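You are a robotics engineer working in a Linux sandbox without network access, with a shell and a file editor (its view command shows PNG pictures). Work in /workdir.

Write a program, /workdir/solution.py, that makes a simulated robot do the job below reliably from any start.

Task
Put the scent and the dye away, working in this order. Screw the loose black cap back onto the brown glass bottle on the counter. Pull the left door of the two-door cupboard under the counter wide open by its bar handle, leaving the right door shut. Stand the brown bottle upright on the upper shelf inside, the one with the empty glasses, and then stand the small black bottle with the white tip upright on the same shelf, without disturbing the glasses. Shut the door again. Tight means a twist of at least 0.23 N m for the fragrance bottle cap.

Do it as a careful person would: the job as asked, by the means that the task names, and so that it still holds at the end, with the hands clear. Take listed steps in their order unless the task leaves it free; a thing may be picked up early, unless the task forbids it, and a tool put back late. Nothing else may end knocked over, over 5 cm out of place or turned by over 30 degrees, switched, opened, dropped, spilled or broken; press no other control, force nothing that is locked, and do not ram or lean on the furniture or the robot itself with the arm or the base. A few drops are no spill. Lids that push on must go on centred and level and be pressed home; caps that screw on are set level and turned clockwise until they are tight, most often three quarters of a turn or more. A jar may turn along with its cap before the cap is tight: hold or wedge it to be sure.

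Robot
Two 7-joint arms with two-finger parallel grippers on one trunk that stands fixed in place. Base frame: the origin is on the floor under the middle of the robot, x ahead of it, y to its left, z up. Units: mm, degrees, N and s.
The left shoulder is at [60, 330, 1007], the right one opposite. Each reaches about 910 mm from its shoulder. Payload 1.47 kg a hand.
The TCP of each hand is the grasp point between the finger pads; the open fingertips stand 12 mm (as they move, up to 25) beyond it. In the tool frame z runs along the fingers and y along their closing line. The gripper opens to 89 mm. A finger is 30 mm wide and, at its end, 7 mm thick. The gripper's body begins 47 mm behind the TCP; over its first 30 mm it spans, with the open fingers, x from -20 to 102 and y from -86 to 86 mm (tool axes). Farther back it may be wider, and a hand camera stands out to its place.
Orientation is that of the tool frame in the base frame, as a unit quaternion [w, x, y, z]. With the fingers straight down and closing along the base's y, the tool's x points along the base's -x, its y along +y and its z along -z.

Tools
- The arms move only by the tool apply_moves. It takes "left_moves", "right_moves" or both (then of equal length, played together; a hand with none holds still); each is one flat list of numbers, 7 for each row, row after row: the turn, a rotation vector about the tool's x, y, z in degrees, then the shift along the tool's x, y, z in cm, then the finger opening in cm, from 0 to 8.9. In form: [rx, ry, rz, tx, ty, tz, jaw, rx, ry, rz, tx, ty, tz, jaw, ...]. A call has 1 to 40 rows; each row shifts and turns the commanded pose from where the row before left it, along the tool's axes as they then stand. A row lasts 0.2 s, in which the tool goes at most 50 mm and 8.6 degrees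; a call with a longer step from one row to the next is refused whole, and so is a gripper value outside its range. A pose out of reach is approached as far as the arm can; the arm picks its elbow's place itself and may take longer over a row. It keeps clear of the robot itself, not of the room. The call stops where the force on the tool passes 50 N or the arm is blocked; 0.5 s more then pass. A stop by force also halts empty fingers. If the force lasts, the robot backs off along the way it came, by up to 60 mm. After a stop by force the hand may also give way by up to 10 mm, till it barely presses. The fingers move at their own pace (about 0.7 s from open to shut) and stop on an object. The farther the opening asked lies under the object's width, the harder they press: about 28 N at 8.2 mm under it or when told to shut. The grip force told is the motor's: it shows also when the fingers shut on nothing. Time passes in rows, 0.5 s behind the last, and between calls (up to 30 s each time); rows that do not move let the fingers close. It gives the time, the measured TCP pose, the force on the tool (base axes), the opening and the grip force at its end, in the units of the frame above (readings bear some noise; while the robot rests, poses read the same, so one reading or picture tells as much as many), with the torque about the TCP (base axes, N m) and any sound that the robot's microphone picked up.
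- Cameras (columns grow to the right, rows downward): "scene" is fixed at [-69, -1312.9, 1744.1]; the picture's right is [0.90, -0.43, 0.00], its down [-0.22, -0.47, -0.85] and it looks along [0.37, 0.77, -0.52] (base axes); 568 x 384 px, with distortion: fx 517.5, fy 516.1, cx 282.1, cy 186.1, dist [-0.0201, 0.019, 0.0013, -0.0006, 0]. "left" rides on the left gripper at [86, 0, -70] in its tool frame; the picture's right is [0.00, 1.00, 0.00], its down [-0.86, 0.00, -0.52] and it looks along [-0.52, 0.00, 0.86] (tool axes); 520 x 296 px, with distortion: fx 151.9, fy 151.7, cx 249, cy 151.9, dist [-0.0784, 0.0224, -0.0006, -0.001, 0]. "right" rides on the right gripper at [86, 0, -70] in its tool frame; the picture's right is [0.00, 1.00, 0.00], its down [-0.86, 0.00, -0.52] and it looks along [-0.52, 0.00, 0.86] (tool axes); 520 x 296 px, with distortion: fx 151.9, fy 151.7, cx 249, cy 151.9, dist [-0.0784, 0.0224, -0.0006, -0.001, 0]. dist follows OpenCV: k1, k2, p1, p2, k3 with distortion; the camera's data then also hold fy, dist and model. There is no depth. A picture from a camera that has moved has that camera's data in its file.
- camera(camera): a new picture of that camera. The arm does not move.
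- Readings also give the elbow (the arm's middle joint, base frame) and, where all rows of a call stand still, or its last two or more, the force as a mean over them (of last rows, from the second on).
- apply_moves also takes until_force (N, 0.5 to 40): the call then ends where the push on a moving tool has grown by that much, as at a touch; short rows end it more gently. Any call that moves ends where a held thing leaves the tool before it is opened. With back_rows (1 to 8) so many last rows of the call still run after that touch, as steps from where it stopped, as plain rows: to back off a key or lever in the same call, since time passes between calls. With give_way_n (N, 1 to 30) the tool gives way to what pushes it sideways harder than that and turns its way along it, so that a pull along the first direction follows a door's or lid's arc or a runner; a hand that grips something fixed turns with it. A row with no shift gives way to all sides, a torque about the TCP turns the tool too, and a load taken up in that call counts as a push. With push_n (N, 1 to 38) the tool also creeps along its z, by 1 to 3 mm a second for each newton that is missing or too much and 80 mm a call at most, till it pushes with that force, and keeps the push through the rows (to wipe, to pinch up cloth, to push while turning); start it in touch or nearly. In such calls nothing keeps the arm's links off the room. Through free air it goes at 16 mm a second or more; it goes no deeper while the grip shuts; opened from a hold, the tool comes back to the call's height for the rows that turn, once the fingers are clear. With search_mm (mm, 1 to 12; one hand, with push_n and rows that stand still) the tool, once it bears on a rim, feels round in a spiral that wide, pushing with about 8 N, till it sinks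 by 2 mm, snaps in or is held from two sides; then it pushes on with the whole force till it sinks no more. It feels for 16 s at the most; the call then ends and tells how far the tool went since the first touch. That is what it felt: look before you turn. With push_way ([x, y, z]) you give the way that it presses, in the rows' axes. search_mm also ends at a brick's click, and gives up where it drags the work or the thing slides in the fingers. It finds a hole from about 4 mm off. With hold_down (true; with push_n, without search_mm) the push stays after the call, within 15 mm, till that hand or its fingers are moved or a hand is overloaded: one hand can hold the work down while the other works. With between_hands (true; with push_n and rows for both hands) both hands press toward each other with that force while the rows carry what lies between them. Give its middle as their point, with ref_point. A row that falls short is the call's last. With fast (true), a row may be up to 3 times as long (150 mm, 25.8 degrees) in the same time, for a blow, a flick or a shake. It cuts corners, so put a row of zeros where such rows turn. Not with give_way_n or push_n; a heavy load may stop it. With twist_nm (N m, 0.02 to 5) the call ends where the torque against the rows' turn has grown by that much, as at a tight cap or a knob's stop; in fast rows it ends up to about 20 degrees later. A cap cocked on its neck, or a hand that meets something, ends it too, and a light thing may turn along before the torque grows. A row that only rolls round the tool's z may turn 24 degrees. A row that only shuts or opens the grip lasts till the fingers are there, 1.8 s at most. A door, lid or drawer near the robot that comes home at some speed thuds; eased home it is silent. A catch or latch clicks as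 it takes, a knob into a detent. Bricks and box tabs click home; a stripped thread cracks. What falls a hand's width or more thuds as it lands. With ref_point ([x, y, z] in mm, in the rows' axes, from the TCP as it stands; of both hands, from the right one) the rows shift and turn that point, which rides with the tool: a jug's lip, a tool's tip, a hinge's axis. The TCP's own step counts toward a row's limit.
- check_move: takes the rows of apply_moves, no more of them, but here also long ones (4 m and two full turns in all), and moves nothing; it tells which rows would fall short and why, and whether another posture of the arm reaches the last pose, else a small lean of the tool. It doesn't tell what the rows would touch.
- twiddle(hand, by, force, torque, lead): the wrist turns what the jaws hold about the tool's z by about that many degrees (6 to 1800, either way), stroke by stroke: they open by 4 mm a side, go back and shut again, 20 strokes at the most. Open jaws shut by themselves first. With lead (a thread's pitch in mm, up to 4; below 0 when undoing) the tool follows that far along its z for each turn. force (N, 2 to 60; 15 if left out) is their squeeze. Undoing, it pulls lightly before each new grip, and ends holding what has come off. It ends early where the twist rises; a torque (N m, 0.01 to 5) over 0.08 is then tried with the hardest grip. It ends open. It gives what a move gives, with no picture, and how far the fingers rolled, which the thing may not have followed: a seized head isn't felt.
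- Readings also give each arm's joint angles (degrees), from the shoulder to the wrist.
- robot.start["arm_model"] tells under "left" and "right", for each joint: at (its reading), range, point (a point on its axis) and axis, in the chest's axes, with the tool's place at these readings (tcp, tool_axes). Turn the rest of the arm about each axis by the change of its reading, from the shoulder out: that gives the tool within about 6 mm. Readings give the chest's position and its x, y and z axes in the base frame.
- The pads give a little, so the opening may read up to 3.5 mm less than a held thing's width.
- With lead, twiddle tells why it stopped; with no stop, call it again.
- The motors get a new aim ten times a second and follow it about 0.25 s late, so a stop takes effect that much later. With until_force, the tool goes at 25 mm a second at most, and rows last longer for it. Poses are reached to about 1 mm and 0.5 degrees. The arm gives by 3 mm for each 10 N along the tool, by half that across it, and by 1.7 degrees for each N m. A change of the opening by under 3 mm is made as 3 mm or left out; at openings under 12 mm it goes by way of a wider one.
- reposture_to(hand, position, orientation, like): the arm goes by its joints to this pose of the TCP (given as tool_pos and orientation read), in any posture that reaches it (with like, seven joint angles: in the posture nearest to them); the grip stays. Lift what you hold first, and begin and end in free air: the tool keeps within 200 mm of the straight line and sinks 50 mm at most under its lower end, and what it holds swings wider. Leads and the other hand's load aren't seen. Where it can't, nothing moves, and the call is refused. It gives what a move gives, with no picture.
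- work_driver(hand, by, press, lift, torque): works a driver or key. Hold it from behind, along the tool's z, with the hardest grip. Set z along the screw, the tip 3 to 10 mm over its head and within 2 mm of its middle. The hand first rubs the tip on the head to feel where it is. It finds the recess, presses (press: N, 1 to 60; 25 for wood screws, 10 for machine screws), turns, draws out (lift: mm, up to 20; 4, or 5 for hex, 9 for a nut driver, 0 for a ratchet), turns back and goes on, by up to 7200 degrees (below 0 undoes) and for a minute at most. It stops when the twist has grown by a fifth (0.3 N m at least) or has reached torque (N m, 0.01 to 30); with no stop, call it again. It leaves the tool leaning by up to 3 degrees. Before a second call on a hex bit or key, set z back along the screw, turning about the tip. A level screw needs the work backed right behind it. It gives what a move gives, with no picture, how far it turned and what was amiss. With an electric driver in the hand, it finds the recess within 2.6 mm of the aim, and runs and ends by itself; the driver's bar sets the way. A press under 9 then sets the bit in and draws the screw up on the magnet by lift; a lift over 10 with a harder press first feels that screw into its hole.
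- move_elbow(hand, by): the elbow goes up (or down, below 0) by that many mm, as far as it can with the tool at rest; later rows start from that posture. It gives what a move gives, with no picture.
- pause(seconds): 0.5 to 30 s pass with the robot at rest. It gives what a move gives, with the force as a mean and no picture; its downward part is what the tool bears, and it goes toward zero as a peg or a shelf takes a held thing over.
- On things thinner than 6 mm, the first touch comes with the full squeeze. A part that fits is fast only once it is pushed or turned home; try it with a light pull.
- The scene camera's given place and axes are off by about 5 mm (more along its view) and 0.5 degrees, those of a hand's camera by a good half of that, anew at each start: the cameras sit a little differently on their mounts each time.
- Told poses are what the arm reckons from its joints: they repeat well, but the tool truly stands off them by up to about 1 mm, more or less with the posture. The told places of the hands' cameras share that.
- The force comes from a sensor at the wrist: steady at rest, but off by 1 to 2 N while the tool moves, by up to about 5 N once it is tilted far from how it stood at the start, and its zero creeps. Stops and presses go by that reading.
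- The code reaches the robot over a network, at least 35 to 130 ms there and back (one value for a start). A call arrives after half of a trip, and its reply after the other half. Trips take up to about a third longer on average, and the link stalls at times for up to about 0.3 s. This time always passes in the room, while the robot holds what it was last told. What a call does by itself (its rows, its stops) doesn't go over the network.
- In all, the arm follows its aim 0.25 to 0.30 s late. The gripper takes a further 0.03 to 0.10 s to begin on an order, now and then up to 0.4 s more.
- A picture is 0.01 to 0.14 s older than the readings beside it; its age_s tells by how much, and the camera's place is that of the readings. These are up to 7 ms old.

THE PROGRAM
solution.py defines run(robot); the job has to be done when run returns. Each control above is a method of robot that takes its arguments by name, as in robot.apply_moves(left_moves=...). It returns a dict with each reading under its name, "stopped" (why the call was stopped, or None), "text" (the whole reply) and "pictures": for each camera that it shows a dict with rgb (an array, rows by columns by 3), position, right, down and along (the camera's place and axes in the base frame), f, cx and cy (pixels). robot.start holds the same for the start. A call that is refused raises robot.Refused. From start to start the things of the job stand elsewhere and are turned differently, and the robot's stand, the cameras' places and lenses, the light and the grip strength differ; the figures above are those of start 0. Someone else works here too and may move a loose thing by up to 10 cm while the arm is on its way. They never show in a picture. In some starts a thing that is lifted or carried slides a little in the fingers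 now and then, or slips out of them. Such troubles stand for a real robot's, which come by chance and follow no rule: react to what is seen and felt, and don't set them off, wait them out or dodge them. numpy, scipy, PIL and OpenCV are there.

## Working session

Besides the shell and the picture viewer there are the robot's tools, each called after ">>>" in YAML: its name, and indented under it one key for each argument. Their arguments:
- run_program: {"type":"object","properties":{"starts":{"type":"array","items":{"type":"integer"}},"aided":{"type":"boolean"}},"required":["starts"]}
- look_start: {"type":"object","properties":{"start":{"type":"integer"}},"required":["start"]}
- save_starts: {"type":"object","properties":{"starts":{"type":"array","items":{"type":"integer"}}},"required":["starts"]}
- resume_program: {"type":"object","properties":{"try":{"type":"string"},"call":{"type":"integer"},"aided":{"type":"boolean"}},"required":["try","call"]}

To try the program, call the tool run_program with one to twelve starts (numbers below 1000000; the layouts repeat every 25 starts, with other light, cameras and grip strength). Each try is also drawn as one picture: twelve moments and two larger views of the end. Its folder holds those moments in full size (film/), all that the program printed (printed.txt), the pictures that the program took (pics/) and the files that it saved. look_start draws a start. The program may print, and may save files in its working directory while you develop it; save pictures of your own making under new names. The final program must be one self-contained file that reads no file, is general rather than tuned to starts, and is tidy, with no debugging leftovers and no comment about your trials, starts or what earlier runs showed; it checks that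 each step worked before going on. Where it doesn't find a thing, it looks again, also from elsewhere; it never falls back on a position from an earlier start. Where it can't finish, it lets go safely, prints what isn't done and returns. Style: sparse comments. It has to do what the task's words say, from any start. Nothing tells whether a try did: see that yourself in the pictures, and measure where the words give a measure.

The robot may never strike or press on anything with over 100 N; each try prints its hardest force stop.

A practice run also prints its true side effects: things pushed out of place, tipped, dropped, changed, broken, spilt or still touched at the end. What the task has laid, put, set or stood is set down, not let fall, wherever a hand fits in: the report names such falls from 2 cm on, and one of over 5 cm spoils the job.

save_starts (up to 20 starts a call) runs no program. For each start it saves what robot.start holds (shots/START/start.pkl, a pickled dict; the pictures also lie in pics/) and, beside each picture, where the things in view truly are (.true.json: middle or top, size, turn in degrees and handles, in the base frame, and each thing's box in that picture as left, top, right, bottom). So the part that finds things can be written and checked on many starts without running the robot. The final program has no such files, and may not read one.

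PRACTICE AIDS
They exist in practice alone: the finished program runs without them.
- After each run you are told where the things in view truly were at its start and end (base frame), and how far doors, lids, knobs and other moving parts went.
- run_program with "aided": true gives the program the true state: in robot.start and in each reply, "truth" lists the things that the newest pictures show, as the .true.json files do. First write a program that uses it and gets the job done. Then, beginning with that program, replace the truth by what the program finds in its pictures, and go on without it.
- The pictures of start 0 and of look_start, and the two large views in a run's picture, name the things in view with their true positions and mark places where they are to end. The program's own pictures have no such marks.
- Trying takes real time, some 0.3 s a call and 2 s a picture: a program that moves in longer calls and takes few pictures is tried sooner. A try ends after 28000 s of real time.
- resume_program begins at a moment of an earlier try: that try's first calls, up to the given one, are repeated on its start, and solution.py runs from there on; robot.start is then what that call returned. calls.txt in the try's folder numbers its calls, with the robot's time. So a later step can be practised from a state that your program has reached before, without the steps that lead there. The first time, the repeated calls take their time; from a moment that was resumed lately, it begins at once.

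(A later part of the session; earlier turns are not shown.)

```bash
cd /workdir; cat dev/src/e_work.py
```

```text
OTHER = {'left': 'right', 'right': 'left'}
JAW = {'bottle': 76., 'dye': 58., 'cap': 48.}
SAFE_LEAN = {'bottle': 17., 'dye': 11., 'cap': 30.}
BAR_JAW = 42.
SIDE_PITCHES = (12, 20, 28, 36, 44)
Plan = namedtuple('Plan', 'cost hand tag path joints lead spaces travel')


class NoWay(Trouble):
    """No clear way was found for the arm."""


def raised(pose, by):
    return pose[0] + by * UP, pose[1]


def backed(pose, by):
    return pose[0] - by * pose[1][:, 2], pose[1]


def chain(poses, counts):
    """The poses with so many steps from each to the next."""
    return poses[:1] + [pose for a, b, n in zip(poses, poses[1:], counts) for pose in between(a, b, n)]


def grasp(name, foot, yaw, pitch):
    R = aim(yaw, pitch)
    if name == 'cap':
        return foot + (3.5 + 15 * R[2, 0]) * UP - 24.5 * R[:, 2], R
    return foot + (SIZE[name][1] - 38 if pitch > 60 else .4 * SIZE[name][1]) * UP, R


def farthest(pitch):
    """How far from its shoulder a hand works on the counter at this pitch."""
    return 910 - 2.6 * pitch


def way_in(pose):
    """From above down to a grasp on the counter, in six poses."""
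    before = backed(pose, 80)
    return chain([raised(before, max(HOVER - before[0][2], 0)), before, pose], (3, 2))


class Workplace:
    """What is known of the room, and the ways of looking, reaching, taking and setting down in it."""

    def __init__(self, robot):
        self.body = Body(robot)
        self.cupboard, self.door, self.clutter = None, 0., []
        self.things, self.load = {}, dict.fromkeys(HANDS)
        self.loose = ['bottle', 'dye', 'cap']
        self.views, self.setbacks, self.trouble = [], 0, None

    def view(self, camera, pictures=None):
        pictures = pictures or self.body.robot.camera(camera=camera)['pictures']
        balls = []
        for hand in HANDS:
            p, R = self.body.pose(hand)
            space = Space(self.body.arms[hand], self.body.width(hand), [], load=self.load[hand])
            own = np.vstack([space.hand, [(0, y, -64, 24) for y in range(-40, 41, 10)]])
            balls += [space.balls(self.body.joints(hand))[:space.first_palm], np.c_[p + own[:, :3] @ R.T, own[:, 3]]]
        return View(pictures[camera], np.vstack(balls))

    def standing(self):
        held = [load.name for load in self.load.values() if load]
        return [name for name in self.loose if name not in held]

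    def survey(self, pictures=None):
        """Find the counter and what stands on it with all cameras, from other places too where need be."""
        views = [self.view(camera, pictures) for camera in ('scene', *HANDS)]
        for hand, ahead in ((None, 0), ('right', 420), ('left', 420), ('right', 600), ('left', 600)):
            if hand and self.cupboard:
                self.attempt(self.hover, hand, ahead)
            elif hand:
                self.body.rows(hand, [[0, 0, 15 if ahead < 500 else -15, 0, 0, 0]] * 2)
            if hand:
                views += [self.view(hand), self.view('scene')]
            self.cupboard = self.cupboard or find_cupboard(views)
            if self.cupboard:
                things = find_things(views, self.cupboard, self.standing())
                self.things.update(things)
                if len(things) == len(self.standing()):
                    break
        if not self.cupboard:
            raise Trouble('the counter was not found')
        if not self.views:
            self.views, self.clutter = views, find_clutter(views, self.cupboard, things)
        for name in set(self.standing()) - set(things):
            self.things.pop(name, None)

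    def where(self, name):
        if name not in self.things:
            raise Trouble(f'the {name} was not found')
        return self.things[name]

    def look(self, hand, wanted, again=True):
        """Update the things from a hand's camera; tells whether all still stand about where they were thought."""
        view, still = self.view(hand), True
        if view.at[2] > HOVER and not self.door:
            self.views.append(view)
        for name, fits in view.sightings(self.standing(), self.cupboard, self.things).items():
            old = self.things.get(name)
            fits = [foot for fit, foot in fits if fit > CHANCE_FIT[name] + .12 and np.linalg.norm(foot - view.at) < 520
                    and (old is None or np.linalg.norm(foot - old) < 135)
                    and (name == wanted or view.shows(foot + 25 * CIRCLE + SIZE[name][1] * np.arange(2)[:, None, None] * UP))]
            if fits:
                foot = fits[0]
                if name == wanted != 'cap':
                    off, share = view.find_upright(self.shape(name), foot, (14, 14, 1))
                    foot = foot + off * (1, 1, 0) * (share > CLEAR_OUTLINE)
                sight = (foot - view.at) / np.linalg.norm(foot - view.at)
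                moved = old is None or np.linalg.norm(np.cross(foot - old, sight)) > 14
                if moved or name == wanted:
                    self.things[name] = foot
                still &= not moved
            elif name == wanted and again:
                pose = self.body.pose(hand)
                self.go(hand, [raised(backed(pose, 50), 20)])
                still &= self.look(hand, wanted, False)
                self.go(hand, [pose])
                break
            elif name == wanted:
                raise Trouble(f'the {name} is not where it was')
        return still

    def space(self, hand, jaw, touch=(), load=None, door=None, roof=False, other=None):
        """The room as this arm meets it; its fingers may touch the things named."""
        blocks = self.cupboard.blocks() + self.cupboard.door_blocks(self.door if door is None else door, touch) + self.clutter
        for name, foot in self.things.items():
            if not (load and load.name == name):
                margin = 0 if name in touch else 5
                blocks += [block(foot, 0, (0, 0), (foot[2], foot[2] + z), r + margin, name in touch) for r, z in BULK[name]]
        if roof:
            blocks.append(self.cupboard.box(TOP_U, TOP_V, (TOP, TOP + 100)))
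        if other is None:
            other = self.balls(OTHER[hand])
        return Space(self.body.arms[hand], jaw, blocks, other, load)

    def balls(self, hand):
        return Space(self.body.arms[hand], self.body.width(hand), [], load=self.load[hand]).balls(self.body.joints(hand))

    def plans(self, hand, candidates, spaces, travel):
        """Ranked plans for candidates of the form (extra cost, tag, tool path)."""
        if not candidates:
            return []
        extra, tags, paths = zip(*candidates)
        return [Plan(cost, hand, tags[i], paths[i], joints, lead, spaces, travel)
                for cost, i, joints, lead in options(spaces, paths, extra, self.body.joints(hand), travel)]

    def approach(self, plans, purpose):
        """Bring the hand to the beginning of the best plan that has a clear way to it."""
        plans = sorted(plans, key=lambda plan: plan.cost + RNG.normal(0, .25 * self.setbacks))
        for plan in plans[:2] + [plan for plan in plans[2:] if plan.lead][:6] + plans[2:40:10]:
            if plan.lead:
                if not rehearse(plan.travel, self.body.joints(plan.hand), plan.lead):
                    continue
                self.go(plan.hand, thinned([self.body.pose(plan.hand)] + plan.lead), 45)
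                if self.arrived(plan):
                    return plan
            for _ in range(3):
                way = route(plan.travel, self.body.joints(plan.hand), plan.joints[0])
                if way is None:
                    break
                if self.body.follow(plan.hand, way, plan.travel):
                    self.go(plan.hand, plan.path[:1], 45)
                    if self.arrived(plan):
                        return plan
        raise NoWay(f'no way was found {purpose}')

    def arrived(self, plan):
        """Whether the plan can be run from the arm's true posture."""
        q = self.body.joints(plan.hand)
        as_planned = np.abs(q - plan.joints[0]).max() < np.radians(4.5)
        return self.body.reached(plan.hand, plan.path[0][0]) and (
            as_planned or len(drive(plan.spaces, *stacked([plan.path]), q[None])[0]) > 0)

    def go(self, hand, poses, step=30., **how):
        if self.body.move(hand, poses, step, **how):
            raise Trouble(f"the {hand} hand was stopped ({self.body.now['stopped']})")

    def attempt(self, action, *arguments):
        try:
            action(*arguments)
            return True
        except Trouble as trouble:
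            print(f'Trouble: {trouble}.')
            self.trouble = trouble
            return False

    def hover(self, hand, ahead):
        """Hold the hand high, so far from its shoulder toward the counter."""
        shoulder, space = self.body.arms[hand].shoulder, self.space(hand, 89, roof=True)
        to = rot_z(bearing(self.cupboard.at(100, -280, 0) - shoulder))[:, 0]
        candidates = [(0, None, [(shoulder + ahead * to + 170 * UP, aim(bearing(to), pitch, roll))])
                      for pitch in (60, 75) for roll in (0, 150, 180, 210)]
        self.body.jaw[hand] = 89.
        self.approach(self.plans(hand, candidates, [space], space), 'to look over the counter')

    def park(self, hand):
        """Put an idle hand out of the other's way."""
        shoulder = self.body.arms[hand].shoulder
        spot = shoulder + (250, np.sign(shoulder[1]) * 40, 240)
        if np.linalg.norm(self.body.pose(hand)[0] - spot) > 110:
            space = self.space(hand, self.body.jaw[hand], roof=True)
            candidates = [(abs(shift) / 200, None, [(spot + (0, shift, 0), aim(yaw, pitch, roll))]) for shift in (-70, 0, 70)
                          for yaw in (-40, 0, 40) for pitch in (50, 70, 90) for roll in range(0, 360, 90)]
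            self.approach(self.plans(hand, candidates, [space], space), f'to park the {hand} hand')

    def grasp_plans(self, hand, name, pitches, extra=lambda yaw, pitch: 0):
        foot = self.where(name)
        toward = bearing(foot - self.body.arms[hand].shoulder)
        candidates = [(extra(toward + turn, pitch), (toward + turn, pitch), way_in(grasp(name, foot, toward + turn, pitch)))
                      for pitch in pitches for turn in (range(-180, 180, 10) if pitch == 90 else range(-80, 81, 10))]
        spaces = [self.space(hand, JAW[name])] * 4 + [self.space(hand, JAW[name], [name])] * 2
        return self.plans(hand, candidates, spaces, self.space(hand, JAW[name], roof=True))

    def close_in(self, name, planner):
        """Go down to a thing by the best of the planner's plans, looking on the way; gives that plan."""
        for _ in range(4):
            foot, plans = self.where(name), planner()
            for hand in {plan.hand for plan in plans}:
                self.body.jaw[hand] = JAW[name]
            plan = self.approach(plans, f'to the {name}')
            if not self.look(plan.hand, name):
                continue
            if plan.path[5][1][2, 2] > -.8:
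                self.go(plan.hand, [(p + self.things[name] - foot, R) for p, R in plan.path[3:4]])
                if not self.look(plan.hand, name):
                    self.go(plan.hand, plan.path[:1])
                    continue
            plan = plan._replace(path=[(p + self.things[name] - foot, R) for p, R in plan.path])
            self.go(plan.hand, plan.path[5:6], 22)
            return plan
        raise Trouble(f'the {name} kept moving')

    def shut_on(self, hand, name):
        width = self.body.grip(hand, 0)
        if not -5 < width - 2 * SIZE[name][0] < 3:
            raise Trouble(f'the {name} was not gripped (opening {width} mm)')

    def shape(self, name):
        return 'open bottle' if name == 'bottle' and 'cap' in self.loose else name

    def lift(self, hand, name):
        """Take the gripped thing as the hand's load, raise it a little and see that it has come along."""
        p, R = self.body.pose(hand)
        load = self.load[hand] = Load(name, R.T @ (self.things.pop(name) - p) * (1, 0, 1), R.T @ UP)
        if name != 'cap':
            load.seen_off = R.T @ self.view(hand).find_upright(self.shape(name), p + R @ load.foot, (6, 6, 6))[0]
        self.go(hand, [raised((p, R), CARRY)], 12)
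        self.inspect(hand)
        if np.linalg.norm(load.foot - load.gripped[0]) > 12 or load.lean(R) > 9:
            raise Trouble(f'the {name} slid in the fingers')

    def holds(self, hand):
        return self.load[hand] is not None and self.body.width(hand) > 18

    def still_held(self, hand):
        if not self.holds(hand):
            raise Trouble(f'the {self.load[hand].name} slipped out of the fingers')

    def inspect(self, hand):
        """Look how the load sits in the fingers; tells whether that is still about as thought."""
        load, (p, R) = self.load[hand], self.body.pose(hand)
        self.still_held(hand)
        if load.name == 'cap':
            return True

        def poses(slips):
            feet, ups = load.slid(slips)
            return p + (feet + load.seen_off) @ R.T, ups @ R.T

        foot, up = load.slid(self.view(hand).fit_outline(self.shape(load.name), poses, (-2, -14, -1, -2), (48, 34, 1, 2), 1500)[0])
        if np.linalg.norm(foot - load.foot) < 5 and up @ load.up > np.cos(np.radians(3.5)):
            return True
        load.foot, load.up = foot, up
        return False

    def take(self, name, planner):
        hand = self.close_in(name, planner).hand
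        self.shut_on(hand, name)
        self.lift(hand, name)
        return hand

    def setting_plans(self, hand, load, R, spots, turns, shelf=False):
        """Plans to set a load, now held at R, down at one of the spots (extra cost, foot), turned by one of turns."""
        candidates, R = [], load.levelled(R)
        for extra, foot in spots:
            for turn in turns:
                down = foot - rot_z(turn) @ R @ load.foot, rot_z(turn) @ R
                ahead = rot_z(bearing(down[1][:, 2]))[:, 0]
                for front in (80, 140) * shelf:
                    depth = (self.cupboard.local(foot)[0] + front) / (ahead @ rot_z(self.cupboard.yaw)[:, 0])
                    entry = down[0] + 40 * UP - min(depth, 290) * ahead, down[1]
                    candidates.append((extra, foot, chain([entry, raised(down, 30), down, backed(down, 70), raised(entry, 20)],
                                                          (5, 1, 2, 4))))
                if not shelf:
                    candidates.append((extra, foot, [raised(down, CARRY)] + way_in(down)[::-1]))
        loaded, free = self.space(hand, 2 * SIZE[load.name][0], load=load), self.space(hand, JAW[load.name])
        return self.plans(hand, candidates, [loaded] * (6 if shelf else 1) + [free] * (7 if shelf else 6), loaded)

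    def set_down(self, hand, planner):
        """Carry the hand's load to its place, lower it till it stands, let go, draw back and see it stand."""
        load = self.load[hand]
        for _ in range(4):
            plan = self.approach(planner(), f'to set the {load.name} down')
            if self.inspect(hand):
                break
        else:
            raise Trouble(f'the {load.name} keeps sliding')
        down = int(np.argmin([p[2] for p, _ in plan.path]))
        if down > 1:
            self.go(hand, [plan.path[down - 1]], 35)
        foot = self.stand_up(hand, plan.tag[2])
        self.body.grip(hand, JAW[load.name])
        self.load[hand], self.things[load.name] = None, foot
        stands = load.name == 'cap'
        for pose in (backed(self.body.pose(hand), 70), plan.path[-1]):
            self.go(hand, [pose])
            stands = stands or self.view(hand).find_upright(self.shape(load.name), foot, (10, 10, 5))[1] > CLEAR_OUTLINE
        if not stands:
            del self.things[load.name]
            raise Trouble(f'the {load.name} is not seen standing')

    def stand_up(self, hand, ground):
        """Lower the load till it touches the ground, righting it where it has tilted; gives its foot."""
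        load = self.load[hand]
        for tries_left in (3, 2, 1, 0):
            p, R = self.body.pose(hand)
            touched = self.body.shift(hand, (ground - 20 - (p + R @ load.foot)[2]) * UP, 4, until_force=4.)
            self.inspect(hand)
            p, R = self.body.pose(hand)
            foot = np.r_[(p + R @ load.foot)[:2], ground]
            if not touched or (p + R @ load.foot)[2] > ground + 30:
                raise Trouble(f'the {load.name} found no ground')
            if load.lean(R) < 5.5 or not tries_left:
                break
            ways = [[raised((p, R), 8), (foot + 14 * UP - M @ load.foot, M), (foot - M @ load.foot, M)]
                    for M in (load.levelled(R, share) for share in (1, .6, .3))]
            ways = [way for way in ways if rehearse(self.space(hand, JAW[load.name]), self.body.joints(hand), way)]
            if not ways:
                break
            self.go(hand, ways[0][:2], 15)
        if load.lean(R) > SAFE_LEAN[load.name]:
            raise Trouble(f'the {load.name} leans too far to stand')
        return foot

    def spots(self, name, merit, also=()):
        """The best free places on the counter as (cost, foot); merit gives the cost of places for the purpose."""
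        grid = self.cupboard.at(np.arange(TOP_U[0] + 45, 200, 15.)[:, None], np.arange(-690, 200, 20.), TOP)
        feet = np.vstack([*grid, *also])
        cost = merit(feet) + self.crowding(name, feet)
        best = []
        for i in np.argsort(cost):
            if len(best) < 8 and all(np.linalg.norm(feet[i] - foot) > 35 for _, foot in best):
                best.append((cost[i], feet[i]))
        return best

    def crowding(self, name, feet):
        others = [post(foot, *SIZE[other]) for other, foot in self.things.items() if other != name]
        room = distance_to(feet + 5 * UP, others + self.clutter + [self.cupboard.box((588, 600), TOP_V, (0, 2000))])
        return 3 * ramp(room, 135, 60) + 20 * (room < 50) + ramp(self.cupboard.local(feet)[:, 0] - TOP_U[0], 65, 15)

    def reach_of(self, hand, feet):
        return np.linalg.norm((feet - self.body.arms[hand].shoulder)[..., :2], axis=-1)

    def put_on_counter(self, hand, merit, also=(), turns=range(-60, 61, 10)):
        load, R = self.load[hand], self.body.pose(hand)[1]
        spots = self.spots(load.name, merit, also)
        self.set_down(hand, lambda: self.setting_plans(hand, load, R, spots, turns))

    def put_down(self, hand):
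        """Put the load on the counter, right below if there is room."""
        p, R = self.body.pose(hand)
        below = np.r_[(p + R @ self.load[hand].foot)[:2], TOP]

        def merit(feet):
            way = np.linalg.norm(feet - below, axis=-1)
            return way / 200 + (way > 1) * (4 + 6 * ramp(self.reach_of(hand, feet) - farthest(np.degrees(np.arcsin(-R[2, 2]))), -70, 0))

        self.put_on_counter(hand, merit, [below] if self.cupboard.bears(below, 24) else [])

    def fetch(self, name, merit):
        """Bring a thing to a better place on the counter, with whichever hand can."""
        old = self.where(name)

        def elsewhere(feet):
            return merit(feet) + 2 * (np.linalg.norm(feet - old, axis=-1) < 25)

        spot = self.spots(name, elsewhere)[0][1]
        hands = [hand for hand in HANDS if max(self.reach_of(hand, np.array([spot, old]))) < 890]
        pitches = (90, 76, 62) if name == 'cap' else (*SIDE_PITCHES, 90)

        def fitting(hand):
            far = self.reach_of(hand, spot)
            return lambda yaw, pitch: 5 * (far > farthest(pitch)) + (name == 'cap') * (90 - pitch) / 50

        hand = self.take(name, lambda: [plan for hand in hands for plan in self.grasp_plans(hand, name, pitches, fitting(hand))])
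        self.put_on_counter(hand, elsewhere)

    def make_room(self):
        """Move one of the things that stand close together to a free place."""
        for name in (name for name in ('dye', 'bottle', 'cap') if name in self.standing() and name in self.things):
            foot = self.things[name]

            def merit(feet):
                reach = np.min([self.reach_of(hand, feet) for hand in HANDS], 0)
                return np.linalg.norm(feet - foot, axis=-1) / 400 + 6 * ramp(reach, 640, 720)

            if any(0 < np.linalg.norm(other - foot) < 125 for other in self.things.values()):
                if self.attempt(self.fetch, name, merit):
                    break
                self.clear_hands()

    def by_either_hand(self, place, name, planner):
        """Approach by the plans of the nearer hand, or else of the other."""
        for hand in sorted(HANDS, key=lambda hand: self.reach_of(hand, place)):
            self.park(OTHER[hand])
            plans = planner(hand)
            if plans:
                self.body.jaw[hand] = JAW[name]
                return self.approach(plans, f'to the {name}')
        raise NoWay(f'no way was found to the {name}')

    def tipping_plans(self, hand, name, middle, up):
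        """Plans to grip a fallen thing for a quarter turn about the closing line; the tag is the side that comes up."""
        if name != 'cap':
            grips = [(abs(pitch - 114) / 15, bearing(up), pitch) for pitch in range(84, 135, 10)]
        elif abs(up[2]) > .5:
            grips = [(0, yaw, 118) for yaw in range(0, 360, 15)]
        else:
            grips = [(turn / 30, bearing(up) + turn, pitch) for turn in (0, 180) for pitch in (28, 118)]
        candidates = []
        for extra, yaw, pitch in grips:
            R = aim(yaw + 180 * (pitch < 45), pitch)
            p = middle + R @ {'cap': (4, 0, -26), 'dye': (0, 0, -13), 'bottle': (0, 0, -2)}[name] - 8 * up * (name != 'cap')
            candidates.append((extra, rot_z(yaw)[:, 0], way_in((p, R))))
        return self.plans(hand, candidates, [self.space(hand, JAW[name])] * 6, self.space(hand, JAW[name], roof=True))

    def tip(self, name, middle, up):
        """Give a fallen thing a quarter turn and set it down; gives its new up direction."""
        plan = self.by_either_hand(middle, name, lambda hand: self.tipping_plans(hand, name, middle, up))
        hand, rising = plan.hand, plan.tag
        self.go(hand, plan.path[3::2], 22)
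        self.shut_on(hand, name)
        p, R = self.body.pose(hand)
        foot = middle - rising * (SIZE[name][0] if abs(up[2]) > .5 else SIZE[name][1] / 2)
        load = self.load[hand] = Load(name, R.T @ (foot - p) * (1, 0, 1), R.T @ rising)
        self.go(hand, [raised((p, R), CARRY + 20 * (name != 'cap'))], 12)
        up, outward = R.T @ up, (middle - self.body.arms[hand].shoulder) / self.reach_of(hand, middle) * (1, 1, 0)
        level = load.levelled(self.body.pose(hand)[1])
        turns = [turn for turn in range(-180, 180, 15) if rot_z(turn) @ level @ up @ outward < .3]
        self.put_on_counter(hand, lambda feet: np.linalg.norm(feet - middle, axis=-1) / 400
                            + 3 * ramp(self.reach_of(hand, feet), 540, 680), turns=turns)
        return self.body.pose(hand)[1] @ up
```

```bash
cd /workdir; cat dev/src/f_job.py; cat dev/x_tip.py; cat dev/dbg.py
```

```text
RIM, SEATED, CAP_GRIP = 100., 90., 115.  # above the bottle's foot: the cap's lower edge on the rim and in the neck; the TCP
TWIST, STROKE, THREAD = .33, 70., 310.
DOOR_DOUBT, TRIES = 6., 6
# Ways to work the door: the tool's turn off the door's normal, the share of the door's turn that it follows,
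# its roll, its first and last pitch, and where it touches.
Pull = namedtuple('Pull', 'skew follow roll first last z share')
Push = namedtuple('Push', 'skew follow roll first last v')


def rolled(pose, by):
    return pose[0], pose[1] @ rot_z(by)


def eased(first, last, count):
    return first + (last - first) * (1 - np.cos(np.linspace(0, np.pi, count))) / 2


class Job(Workplace):
    """The steps of the task; each raises Trouble where it cannot be sure that it worked."""

    def __init__(self, robot):
        super().__init__(robot)
        self.screwer, self.centred = None, False

    def centring_plans(self, hand, name):
        """Plans to grip a thing from above twice, the second time crosswise."""
        candidates = []
        for yaw in range(0, 360, 15):
            for turn in (-90, 90):
                pose = grasp(name, self.where(name), yaw, 90)
                last = rolled(pose, turn)
                candidates.append((0, turn, way_in(pose) + chain([pose, last, raised(last, HOVER - pose[0][2])], (6, 2))[1:]))
        spaces = [self.space(hand, JAW[name])] * 4 + [self.space(hand, JAW[name], [name])] * 10
        return self.plans(hand, candidates, spaces, self.space(hand, JAW[name], roof=True))

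    def centre(self, hand, name):
        """Push a thing onto the tool's axis with two crosswise grips, which tells its place exactly; ends gripping."""
        plan = self.close_in(name, lambda: self.centring_plans(hand, name))
        self.shut_on(hand, name)
        first = self.body.pose(hand)
        self.body.grip(hand, JAW[name])
        self.roll(hand, plan.tag)
        self.shut_on(hand, name)
        second = self.body.pose(hand)
        across = np.array([first[1][:2, 1], second[1][:2, 1]])
        self.things[name] = np.r_[np.linalg.solve(across, (across * [first[0][:2], second[0][:2]]).sum(1)), TOP]

    def roll(self, hand, by, pace=22., **feel):
        count = int(abs(by) / pace) + 1
        stopped = self.body.rows(hand, [[0, 0, by / count, 0, 0, 0]] * count, **feel)
        if stopped and not feel:
            raise Trouble(f'the {hand} hand was stopped ({stopped})')
        return stopped

    def let_go(self, hand, jaw, height):
        self.body.grip(hand, jaw)
        p, R = self.body.pose(hand)
        self.go(hand, [(np.r_[p[:2], height], R)])

    def arrange(self):
        """Bring bottle and cap to where the screwing hand can work on them from above."""
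        hand = self.screwer
        helper, bottle, cap = OTHER[hand], self.where('bottle'), self.where('cap')

        def for_bottle(feet):
            near, far = self.reach_of(hand, feet), self.reach_of(helper, feet)
            return (6 * ramp(near, 630, 680) + 3 * ramp(near, 480, 380) + 2.5 * ramp(far, 800, 870) + far / 1000
                    + np.linalg.norm(feet - bottle, axis=-1) / 800)

        def for_cap(feet):
            return 6 * ramp(self.reach_of(hand, feet), 615, 680) + np.linalg.norm(feet - cap, axis=-1) / 400

        self.park(helper)
        gain = for_bottle(bottle) + self.crowding('bottle', bottle[None])[0] - self.spots('bottle', for_bottle)[0][0]
        if gain > 1.5 or not self.cupboard.bears(bottle, 30) or not self.centring_plans(hand, 'bottle'):
            self.fetch('bottle', for_bottle)
        self.park(helper)
        if not self.centring_plans(hand, 'cap'):
            self.fetch('cap', for_cap)
        self.park(helper)

    def centre_bottle(self):
        self.centre(self.screwer, 'bottle')
        self.let_go(self.screwer, JAW['bottle'], HOVER + 10)
        self.centred = True

    def see_unmoved(self):
        foot = self.where('bottle')
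        if not self.look(self.screwer, 'bottle'):
            raise Trouble('things have been moved')
        self.things['bottle'] = foot

    def threading_plans(self, hand, foot):
        """Plans to bring the held cap over the neck at foot, wind the wrist back (by the tag) and turn the cap in."""
        load, R = self.load[hand], self.body.pose(hand)[1]

        def on_neck(yaw, height):
            return foot + height * UP - aim(yaw, 90) @ load.foot, aim(yaw, 90)

        candidates = []
        for turn in range(-180, 180, 20):
            for back in np.linspace(0, THREAD, 11):
                yaws = bearing(R[:, 0]) + turn + np.r_[np.linspace(0, back, 10), np.linspace(back, back - THREAD, 11)[1:]]
                candidates.append((abs(turn) / 90, back, [on_neck(yaws[0], RIM + 30)] + [on_neck(yaw, SEATED) for yaw in yaws]))
        return self.plans(hand, candidates, [self.space(hand, JAW['cap'], ['bottle'])] * 21, self.space(hand, 28, load=load))

    def start_cap(self):
        """Set the cap level on the neck and turn it in as far as the loose bottle stays put."""
        if 'cap' not in self.loose:
            return
        hand = self.screwer = min(HANDS, key=lambda hand: self.reach_of(hand, self.where('cap')))
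        self.arrange()
        self.centre_bottle()
        foot = self.things['bottle']
        self.centre(hand, 'cap')
        if self.things['bottle'] is not foot:
            raise Trouble('the bottle has been moved')
        pose, cap = self.body.pose(hand), self.things['cap']
        self.lift(hand, 'cap')
        self.load[hand].foot = pose[1].T @ (cap - pose[0])
        self.go(hand, [raised(pose, RIM + 30)])
        plan = self.approach(self.threading_plans(hand, foot), 'to the neck')
        self.see_unmoved()
        self.seat(hand, *raised(plan.path[1], -SEATED))
        self.load[hand] = None
        self.loose.remove('cap')
        self.things['bottle'] = np.r_[self.body.pose(hand)[0][:2], TOP]
        self.let_go(hand, JAW['cap'], plan.path[1][0][2])
        self.roll(hand, -plan.tag)
        self.shut_on(hand, 'cap')
        self.roll(hand, THREAD, 14, push_n=9.)
        self.things['bottle'] = np.r_[self.body.pose(hand)[0][:2], TOP]
        self.let_go(hand, JAW['cap'], HOVER + 10)

    def seat(self, hand, base, R):
        """Lower the cap till a light pull finds it in the neck. On the rim, the torque tells on which side the neck is."""
        self.go(hand, [(base + (RIM + 14) * UP, R)], 15)
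        self.body.rest()
        idle = self.body.force(hand), self.body.torque(hand)
        places = base[:2] + np.mgrid[-4:4:.1, -4:4:.1].reshape(2, -1).T
        doubt = np.linalg.norm(places - base[:2], axis=1) / .7
        for _ in range(16):
            self.still_held(hand)
            bears_bottle = idle[0][2] - self.body.force(hand)[2] > .7
            touched = self.body.shift(hand, (base + (SEATED - 6) * UP - self.body.pose(hand)[0])[2] * UP, 2.2, until_force=3.)
            self.still_held(hand)
            if not touched:
                break
            if bears_bottle:
                return
            self.body.rows(hand, [[0, 0, 0, 0, 0, 3]] + [[0] * 6] * 4)
            push, turn = self.body.force(hand)[2] - idle[0][2], self.body.torque(hand) - idle[1]
            if push > 1.5:
                off = self.body.pose(hand)[0][:2] - places
                apart = np.linalg.norm(off, axis=1, keepdims=True)
                side = np.array([turn[1], -turn[0]]) * 100 / push
                doubt += np.minimum(((off / (apart + .1) - side) ** 2).sum(1), 3) + 2 * ramp(apart[:, 0], .55, .25)
                chance = np.exp(doubt.min() - doubt)
                step = chance @ places / chance.sum() - self.body.pose(hand)[0][:2]
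                self.body.rows(hand, [[0, 0, 0, 0, 0, -6], [0] * 6, [0, 0, 0, *(np.r_[step, 0] @ R)]] + [[0] * 6] * 4)
        self.go(hand, [(base + (RIM + 30) * UP, R)])
        raise Trouble('the cap did not sink onto the neck')

    def holding_plans(self, hand, foot, other, grips):
        """Plans to hold the bottle at foot from the side, under the other hand."""
        candidates = []
        for yaw, pitch, height in grips:
            pose = foot + height * UP, aim(yaw, pitch)
            candidates.append((0, (yaw, pitch, height), chain([raised(backed(pose, 170), 110), backed(pose, 110), pose], (3, 3))))
        spaces = [self.space(hand, JAW['bottle'], ['bottle'], other=other)] * 7
        return self.plans(hand, candidates, spaces, self.space(hand, JAW['bottle'], roof=True, other=other))

    def meeting(self, foot, load=None):
        """A grip for the helping hand on the bottle at foot, and plans for the screwing hand's strokes beside it."""
        hand, helper = self.screwer, OTHER[self.screwer]
        arm, top = self.body.arms[hand], foot + CAP_GRIP * UP
        bare = Space(arm, 0, [])
        over = arm.solve(self.body.joints(hand), top, self.body.pose(hand)[1], 10)[0]
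        toward = bearing(foot - self.body.arms[helper].shoulder)
        grips = [(toward + turn, pitch, height) for turn in range(-70, 71, 10) for pitch in (3, 8, 13, 18) for height in (32, 42)]
        tried = set()
        for hold in self.holding_plans(helper, foot, bare.balls(over)[:bare.first_palm], grips):
            if hold.tag not in tried and len(tried) < 8:
                tried.add(hold.tag)
                other = Space(self.body.arms[helper], JAW['bottle'], []).balls(hold.joints[-1])
                candidates = [(0, None, [(top + 50 * UP * (not load), aim(yaw, 90))] +
                               [(top, aim(yaw - turn, 90)) for turn in np.linspace(0, STROKE, 6)])
                              for yaw in hold.tag[0] + STROKE / 2 + np.arange(-30, 31, 15)]
                strokes = self.plans(hand, candidates, [self.space(hand, 38, ['bottle'], other=other)] * 7,
                                     self.space(hand, JAW['cap'], load=load))
                if strokes:
                    return hold.tag, strokes
        return None, []

    def tighten_cap(self):
        """Hold the bottle with the other hand and turn the cap tight; out of that hand's reach, bring it nearer."""
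        hand, helper = self.screwer, OTHER[self.screwer]
        if not self.centred:
            self.centre_bottle()
        foot = home = self.where('bottle')
        grip, strokes = self.meeting(foot)
        if grip:
            self.body.jaw[hand] = 38.
            self.down_to_cap(strokes)
        else:
            self.lift_by_cap(hand)
            shoulder = self.body.arms[helper].shoulder
            for distance in (840, 790, 720, 640):
                foot = np.r_[(shoulder + (home - shoulder) * min(distance / self.reach_of(helper, home), 1))[:2], TOP + CARRY]
                grip, strokes = self.meeting(foot, self.load[hand])
                if grip:
                    break
            self.approach(strokes, 'to the other hand')
        self.body.jaw[helper] = JAW['bottle']
        hold = self.approach(self.holding_plans(helper, foot, self.balls(hand), [grip]), 'to hold the bottle')
        self.go(helper, hold.path[3::3], 25)
        self.shut_on(helper, 'bottle')
        try:
            self.turn_tight(hand)
        finally:
            self.body.grip(helper, JAW['bottle'])
            self.go(helper, hold.path[3::-3])
            if self.load[hand]:
                self.put_down(hand)
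            else:
                self.let_go(hand, 38, HOVER + 10)

    def down_to_cap(self, plans):
        plan = self.approach(plans, 'to the cap')
        self.see_unmoved()
        self.go(plan.hand, plan.path[1:2])

    def lift_by_cap(self, hand):
        top = self.where('bottle') + CAP_GRIP * UP
        candidates = [(0, None, chain([(top + 55 * UP, aim(yaw, 90)), (top, aim(yaw, 90))], (1,))) for yaw in range(0, 360, 15)]
        self.body.jaw[hand] = JAW['cap']
        space = self.space(hand, JAW['cap'], ['bottle'])
        self.down_to_cap(self.plans(hand, candidates, [space] * 2, space))
        self.shut_on(hand, 'cap')
        self.lift(hand, 'bottle')

    def turn_tight(self, hand):
        """Turn by strokes till the cap resists, then by small steps till it bears the twist at rest; ends gripping it."""
        self.body.rest()
        idle, start = self.body.torque(hand)[2], self.body.pose(hand)[1]
        for _ in range(12):
            self.shut_on(hand, 'cap')
            stopped = self.roll(hand, STROKE - 24, 5, twist_nm=.18)
            if stopped or self.body.torque(hand)[2] - idle > .12:
                for _ in range(8):
                    self.body.rows(hand, [[0, 0, 3, 0, 0, 0]] + [[0] * 6] * 3)
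                    if self.body.torque(hand)[2] - idle > TWIST:
                        return
            self.body.grip(hand, 38)
            self.roll(hand, np.degrees(turn_between(self.body.pose(hand)[1], start) @ start[:, 2]))
        self.shut_on(hand, 'cap')
        raise Trouble('the cap does not get tight')

    def door_axes(self, door, way, pitch):
        return aim(self.cupboard.yaw + way.skew - way.follow * door, pitch, way.roll)

    def bar_pose(self, door, pull, pitch):
        R = self.door_axes(door, pull, pitch)
        return self.cupboard.at(BAR_U, BAR_V, pull.z, door) - 6 * R[:, 2], R

    def pulling_plans(self, hand, end):
        """Plans to pull the door by its bar to the angle end, with a steeper grip from some share of the way on."""
        pulls = [Pull(0, 1, roll, first, last, 819, share) for first in (24, 33, 42) for last in (45, 60, 75, 88)
                 for roll in (0, 180) for share in (.2, .4)]
        pulls += [Pull(skew, follow, roll, first, last, 765, .4) for skew in (-45, -30, -15, 0, 15, 30, 45) for follow in (0, .3, .6, 1)
                  for first, last in ((20, 20), (40, 40), (40, 52)) for roll in (0, 180)]
        plans = []
        for share in (.2, .4):
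            angles = self.door + (end - self.door) * np.r_[np.linspace(0, share, 4), [share] * 2, np.linspace(share, 1, 7)]
            candidates = []
            for pull in (pull for pull in pulls if pull.share == share):
                arc = [self.bar_pose(angle, pull, pitch) for angle, pitch in
                       zip(angles, np.interp(range(len(angles)), (3, 6), (pull.first, pull.last)))]
                candidates.append((0, pull, between(backed(arc[0], 165), arc[0], 3) + arc[1:] + [backed(arc[-1], 70)]))
            spaces = [self.space(hand, BAR_JAW, ['bar'], door=angle) for angle in (self.door, self.door, *angles, end)]
            plans += self.plans(hand, candidates, spaces, self.space(hand, BAR_JAW, roof=True))
        return plans

    def door_plans(self, planner, goal, jaw):
        """The plans of a hand that takes the door to the goal angle with ease, or else part of the way; and how far."""
        bar = self.cupboard.at(BAR_U, BAR_V, 0)
        hands = sorted(HANDS, key=lambda hand: self.reach_of(hand, bar) + 150 * (hand == 'left'))  # the door swings to the left
        for share in (1, .93, .75, .55, .35):
            for hand in hands:
                self.park(OTHER[hand])
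< truncated lines 293-359 >
...ew, follow, roll, first, last, v) for skew in (-30, 0, 30) for follow in (.4, 1) for roll in (0, 180)
                  for first in (30, 50, 70, 88) for last in (15, 38) for v in (-200, -290)]
        angles = np.r_[self.door + DOOR_DOUBT + 6, np.linspace(self.door, end, 10)]
        candidates = []
        for push in pushes:
            arc = [self.push_pose(angle, push) for angle in angles]
            candidates.append((0, push, arc + [backed(arc[-1], 90)]))
        travel = self.space(hand, 0, roof=True)
        travel.fixed += self.cupboard.door_blocks(self.door + DOOR_DOUBT)
        return self.plans(hand, candidates, [travel] + [self.space(hand, 0, ['door'], door=angle) for angle in (*angles[1:], end)],
                          travel)

    def shut_door(self):
        """Push the door home with the fingertips, slowly at first and last, till it stands firm in its frame."""
        for _ in range(5):
            plans, end = self.door_plans(self.pushing_plans, 0, 0.)
            plan = self.approach(plans, 'to the door')
            hand, push = plan.hand, plan.tag
            self.body.grip(hand, 0)
            try:
                self.go(hand, [self.push_pose(angle, push) for angle in eased(self.door + DOOR_DOUBT + 6, max(end, 5), 36)])
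            finally:
                self.door = np.clip(-90 - bearing(self.cupboard.local(self.body.pose(hand)[0] + 25 * self.body.pose(hand)[1][:, 2])), 1, 94)
            firm = not end and self.body.move(hand, [self.push_pose(angle, push) for angle in (0, -6)], 4, until_force=10.)
            if firm and self.cupboard.local(self.body.pose(hand)[0])[0] > self.cupboard.local(self.push_pose(0, push)[0])[0] - 9:
                self.door = 0.
            self.go(hand, [backed(self.body.pose(hand), 90)])
            if not self.door:
                return
        raise Trouble('the door did not shut')

    def shelving_plans(self, hand, load, R):
        spots = [((load.name == 'bottle') * (.6 - abs(v + 215) / 170 + .3 * (u < 110)) + .2 * (u < 90), self.cupboard.at(u, v, SHELF))
                 for v in range(-115, -316, -40) for u in (75, 105, 135)]
        return self.setting_plans(hand, load, R, spots, self.cupboard.yaw - bearing(R[:, 2]) + np.arange(-45, 46, 9), True)

    def stowing_grasps(self, name, shelvings):
        """Grasp plans, rated also by how well the thing goes on from there along the shelving plans of their pitch."""
        rated = []
        hand = next(iter(shelvings.values()))[0].hand
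        grasps = self.grasp_plans(hand, name, shelvings, lambda yaw, pitch: max(pitch - 24, 0) / 20)
        for pitch, goals in shelvings.items():
            plans = [plan for plan in grasps if plan.tag[1] == pitch]
            if plans:
                paths = [goals[i].path for i in RNG.integers(len(goals), size=3 * len(plans))]
                q = np.repeat([plan.joints[-1] for plan in plans], 3, 0)
                costs = onward_cost(goals[0].spaces, paths, q, goals[0].travel).reshape(-1, 3).min(1)
                apart = np.linalg.norm((q[::3, None] - [goal.joints[0] for goal in goals]) * JOINT_WEIGHT, axis=2)
                costs = np.minimum(costs, (apart * .7 + [goal.cost for goal in goals]).min(1))
                rated += [plan._replace(cost=plan.cost + cost) for plan, cost in zip(plans, costs)]
        return rated

    def stow(self, name):
        """Stand a thing on the upper shelf."""
        self.where(name)
        shelvings = {}
        for hand in sorted(HANDS, key=lambda hand: self.reach_of(hand, self.cupboard.at(0, -DOOR_WIDTH, 0))):
            if not shelvings:
                shelver = hand
                self.park(OTHER[hand])
                for pitch in SIDE_PITCHES:
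                    p, R = grasp(name, np.zeros(3), 0, pitch)
                    plans = self.shelving_plans(hand, Load(name, -R.T @ p, R.T @ UP), R)
                    if plans:
                        shelvings[pitch] = plans
        if not shelvings:
            raise NoWay('no way was found onto the shelf')

        def planner():
            return self.stowing_grasps(name, shelvings)

        if not planner():
            self.fetch(name, lambda feet: np.abs(self.reach_of(shelver, feet) - 680) / 60)
            self.park(OTHER[shelver])
        self.take(name, planner)
        self.set_down(shelver, lambda: self.shelving_plans(shelver, self.load[shelver], self.body.pose(shelver)[1]))
        self.loose.remove(name)

    def withdraw(self, hand):
        """Open an empty hand and draw it back into free air."""
        if self.body.jaw[hand] < 30:
            self.body.grip(hand, min(self.body.width(hand) + 25, 89))
        space, pose = self.space(hand, self.body.jaw[hand], [*self.things, 'bar', 'door']), self.body.pose(hand)
        if self.space(hand, self.body.jaw[hand], roof=True).gaps(self.body.joints(hand)).min() < 15:
            back, level = backed(pose, 75), pose[1][:, 2] * (1, 1, 0)
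            ends = [raised(back, max(HOVER - back[0][2], 20)), (back[0] - 170 * level, back[1]), backed(pose, 120)]
            end = max(ends, key=lambda end: space.hand_gap(*map(np.array, zip(*between(back, end, 6)))).min() + end[0][2] / 20)
            self.go(hand, [back, end], 20)

    def clear_hands(self):
        """Put down what the hands hold and draw them back."""
        for hand in sorted(HANDS, key=lambda hand: self.load[hand] is not None):
            for _ in range(3):
                if self.holds(hand):
                    self.attempt(self.put_down, hand)
            if self.holds(hand) and not self.body.shift(hand, -60 * UP, 4, until_force=4.):
                raise Trouble(f'the {self.load[hand].name} could not be put down')
            self.load[hand] = None
            self.withdraw(hand)

    def recover(self):
        self.centred = False
        stuck = isinstance(self.trouble, NoWay)
        self.clear_hands()
        self.survey()
        if stuck:
            self.make_room()


def run(robot):
    job = Job(robot)
    steps = [('finding the things', lambda: job.survey(robot.start['pictures'])),
             ('setting the cap on', job.start_cap), ('tightening the cap', job.tighten_cap),
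             ('opening the door', job.open_door), ('shelving the brown bottle', lambda: job.stow('bottle')),
             ('shelving the dye', lambda: job.stow('dye')), ('shutting the door', job.shut_door)]
    for number, (_, step) in enumerate(steps):
        for job.setbacks in range(TRIES):
            if job.attempt(step):
                break
            if job.setbacks == TRIES - 1 or not job.cupboard:
                if job.cupboard:
                    job.attempt(job.clear_hands)
                print('Not done: ' + ', '.join(name for name, _ in steps[number:]) + '.')
                return
            job.attempt(job.recover)
    print('Done.')

def run(robot):
    job = Job(robot); job.survey(robot.start['pictures']); b = job.body
    data = []
    def shots(name, place, up):
        job.things[name] = np.r_[place[:2], TOP]
        hand = min(HANDS, key=lambda h: job.reach_of(h, place))
        for pitch in (90, 90, 62):
            y0 = RNG.uniform(0, 360)
            plan = job.by_either_hand(place, name, lambda h: job.grasp_plans(h, name, (pitch,), lambda yaw, p: 1.5 * (p == 90) * np.cos(np.radians(yaw - y0))) or job.grasp_plans(h, name, (50,)))
            r = robot.camera(camera=plan.hand); v = job.view(plan.hand, r['pictures'])
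            t = [t for t in r['truth'] if t['name'] == {'cap': 'fragrance bottle cap', 'dye': 'dye bottle'}[name]]
            data.append(dict(name=name, pic=r['pictures'][plan.hand], jaw=JAW[name], truth=t, up=up, cup=(*job.cupboard.hinge[:2], job.cupboard.yaw)))
            pickle.dump(data, open('lies.pkl', 'wb'))
        print('state', name, t and (t[0]['centre'], t[0].get('tilt'), t[0].get('yaw')), up)
        job.things.pop(name)
        return v, np.array(t[0]['centre'], float)
    up = UP; place = job.things['cap']
    for k in range(4):
        v, c = shots('cap', place, up)
        want = up if k != 1 else -up
        new = job.tip('cap', c, want); up = new if k != 1 else -new
        place = job.things['cap']
    shots('cap', place, up); job.things['cap'] = place
    job.park('left'); job.park('right')
    hand = min(HANDS, key=lambda h: job.reach_of(h, job.things['dye']))
    job.take('dye', lambda: job.grasp_plans(hand, 'dye', (28,)))
    p, R = b.pose(hand); real = job.load[hand]
    fake = -rot_z(bearing(R[:, 2]))[:, 0]
    mid = p + R @ (real.foot + 47 * real.up)
    job.load[hand] = Load('cap', R.T @ (mid - 27 * fake - p), R.T @ fake)
    job.go(hand, [raised((p, R), 30)])
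    keep = job.things['cap']; job.things['cap2'] = keep; SIZE['cap2'], BULK['cap2'] = SIZE['cap'], BULK['cap']
    job.put_on_counter(hand, lambda feet: 3 * ramp(job.reach_of(hand, feet), 540, 680) + 3 * ramp(job.cupboard.local(feet)[:, 0], 80, 20), turns=range(-180, 180, 20))
    place = job.things['cap']; job.things['cap'] = job.things.pop('cap2'); up = b.pose(hand)[1] @ real.up
    v, c = shots('dye', place, up)
    m, u, share = v.find_lying('dye', 'dye', np.r_[place[:2], TOP], 30); print('lying', m, u, share, c)
    job.tip('dye', m, u)
    truth(b, hand, 'dye')


import pickle, time
np.set_printoptions(precision=1, suppress=True, linewidth=220)
def extra_text(r): return [l for l in r['text'].split('\n') if l and not l.startswith(('left_','right_','chest','time_s','right joints','left joints'))]
_call = Body.call
def _logged(self, tool, **k):
    t = time.time()
    self.n = getattr(self, 'n', 0) + 1
    try:
        out = _call(self, tool, **k)
    except Trouble as e:
        print('   #', self.n, tool, 'REFUSED', e); raise
    r = self.now
    h = k.get('hand') or ('left' if 'left_moves' in k else 'right' if 'right_moves' in k else getattr(self, 'lasthand', 'right'))
    self.lasthand = h
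    kk = {a: b for a, b in k.items() if a not in ('left_moves', 'right_moves', 'hand', 'position', 'orientation', 'like')}
    n = len(k.get(h + '_moves', [])) // 7
    dev = ' dev %.1f' % np.abs(np.array(k['like']) - r[h + '_joint angles']).max() if 'like' in k else ''
    if VERBOSE: print(f"   #{self.n} t{r['time_s']} {tool[:6]} {h[0]}{n or ''} {kk or ''}{dev} p{r[h+'_tool_pos']} F{r[h+'_force']} T{r[h+'_wrist_torque']} w{r[h+'_gripper_width']}/{r[h+'_grip_force']:.0f}", (r['stopped'] or '')[:70], *[l[:150] for l in extra_text(r) if l != r['stopped']][:3])
    return out
Body.call = _logged
VERBOSE = True
def truth(b, cam='scene', key='fragr'):
    b.n = getattr(b, 'n', 0) + 1
    r = b.robot.camera(camera=cam)
    print('   truth', [(t['name'][:5] + t['name'][-3:], t['centre'], t.get('yaw'), t.get('tilt')) for t in r.get('truth', []) if key in t['name']])
    return {t['name']: t for t in r.get('truth', [])}
def settle(b, h, pose, n=2):
    for k in range(n):
        if np.linalg.norm(b.pose(h)[0] - pose[0]) > .15: b.move(h, [pose], 20)
def meet(a, c):
    A = np.array([a[1][:2, 1], c[1][:2, 1]])
    return np.linalg.solve(A, [A[0] @ a[0][:2], A[1] @ c[0][:2]])
_look, _approach, _survey, _down, _view = Job.look, Job.approach, Job.survey, Job.set_down, Job.view
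def _places(self): return {n: f.round(1)[:2].tolist() for n, f in self.things.items()}
def _look2(self, hand, wanted, again=True):
    try: return _look(self, hand, wanted, again)
    finally: print('   look', self.body.n, wanted, _places(self))
def _survey2(self, pictures=None):
    try: return _survey(self, pictures)
    finally: print('   survey', self.cupboard and (self.cupboard.hinge, round(float(self.cupboard.yaw), 1)), _places(self))
def _approach2(self, plans, purpose):
    p = _approach(self, plans, purpose)
    print(f'  > {p.hand} {purpose} n{len(plans)} cost {p.cost:.1f} lead {bool(p.lead)} tag {np.round(p.tag) if p.tag is not None else ""} q {np.degrees(p.joints[0]).round()} dev {np.degrees(np.abs(self.body.joints(p.hand) - p.joints[0]).max()):.1f}')
    return p
_fit = View.fit_outline
def _fit2(self, shape, *a):
    x, share = _fit(self, shape, *a)
    print('   fit', shape, x, round(float(share), 2))
    return x, share
View.fit_outline = _fit2
def _view2(self, camera, pictures=None):
    if not pictures:
        self.body.n = getattr(self.body, 'n', 0) + 1
        r = self.body.robot.camera(camera=camera); pictures = r['pictures']
        short = {'lemon fragrance bottle': 'B', 'fragrance bottle cap': 'C', 'dye bottle': 'D'}
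        if 'truth' in r: print('    true', camera[0], *[f"{short[t['name']]}{[int(x) for x in t['centre']]}/{t.get('tilt')}" for t in r['truth'] if t['name'] in short])
    return _view(self, camera, pictures)
Job.look, Job.approach, Job.survey, Job.view = _look2, _approach2, _survey2, _view2
_run = run
def run(robot):
    import sys, io
    class Tee:
        def __init__(s): s.log = open('log.txt', 'w'); s.out = sys.stdout; s.buf = ''
        def write(s, t):
            s.log.write(t); s.log.flush(); s.buf += t
            while '\n' in s.buf:
                l, s.buf = s.buf.split('\n', 1)
                if not l.startswith('  '): s.out.write(l + '\n')
        def flush(s): s.out.flush()
    sys.stdout = Tee()
    short = {'lemon fragrance bottle': 'B', 'fragrance bottle cap': 'C', 'dye bottle': 'D'}
    if 'truth' in robot.start: print('    true 0', *[f"{short[t['name']]}{[int(x) for x in t['centre']]}/{t.get('tilt')}" for t in robot.start['truth'] if t['name'] in short])
    _run(robot)
MODEL = {'left': {'at': [51.9, -19.96, -15.7, 94.14, -5.48, 105.12, -144.34], 'range': [[-175.0, 175.0], [-116.0, 118.0], [-175.0, 175.0], [-3.0, 181.0], [-175.0, 175.0], [-95.0, 178.0], [-175.0, 175.0]], 'point': [[60.0, 330.0, 0.0], [60.0, 330.0, 0.0], [-1.7, 408.7, 275.4], [38.8, 380.1, 292.6], [295.5, 205.0, 456.2], [295.5, 205.0, 456.2], [357.1, 160.7, 359.1]], 'axis': [[0.0, 0.0, -1.0], [0.787, 0.617, 0.0], [0.2107, -0.2687, -0.9399], [0.6007, 0.7941, -0.0924], [-0.7844, 0.5631, -0.26], [0.5832, 0.8123, -0.0002], [0.0009, -0.0004, 1.0]], 'slides': [False, False, False, False, False, False, False], 'tcp': [357.0, 160.7, 209.3], 'tool_axes': [[-1.0, 0.0003, 0.0009], [0.0003, 1.0, 0.0004], [-0.0009, 0.0004, -1.0]]}, 'right': {'at': [65.69, -24.05, -24.82, 95.97, -10.21, 105.78,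 -140.08], 'range': [[-175.0, 175.0], [-116.0, 118.0], [-175.0, 175.0], [-3.0, 181.0], [-175.0, 175.0], [-95.0, 178.0], [-175.0, 175.0]], 'point': [[60.0, -330.0, 0.0], [60.0, -330.0, 0.0], [10.8, -438.8, 267.6], [48.8, -408.2, 287.0], [294.2, -220.5, 453.9], [294.2, -220.5, 453.9], [352.5, -171.6, 356.9]], 'axis': [[0.0, 0.0, 1.0], [-0.9113, 0.4117, 0.0], [-0.1678, -0.3714, 0.9132], [-0.6694, 0.723, 0.171], [0.7373, 0.618, 0.273], [-0.6425, 0.7663, 0.0005], [0.0005, 0.0011, -1.0]], 'slides': [False, False, False, False, False, False, False], 'tcp': [352.6, -171.4, 207.1], 'tool_axes': [[-1.0, -0.001, -0.0005], [-0.001, 1.0, 0.0011], [0.0005, 0.0011, -1.0]]}}
def resumed(robot):
    if 'arm_model' not in robot.start: robot.start['arm_model'] = MODEL
    return Body(robot)
```

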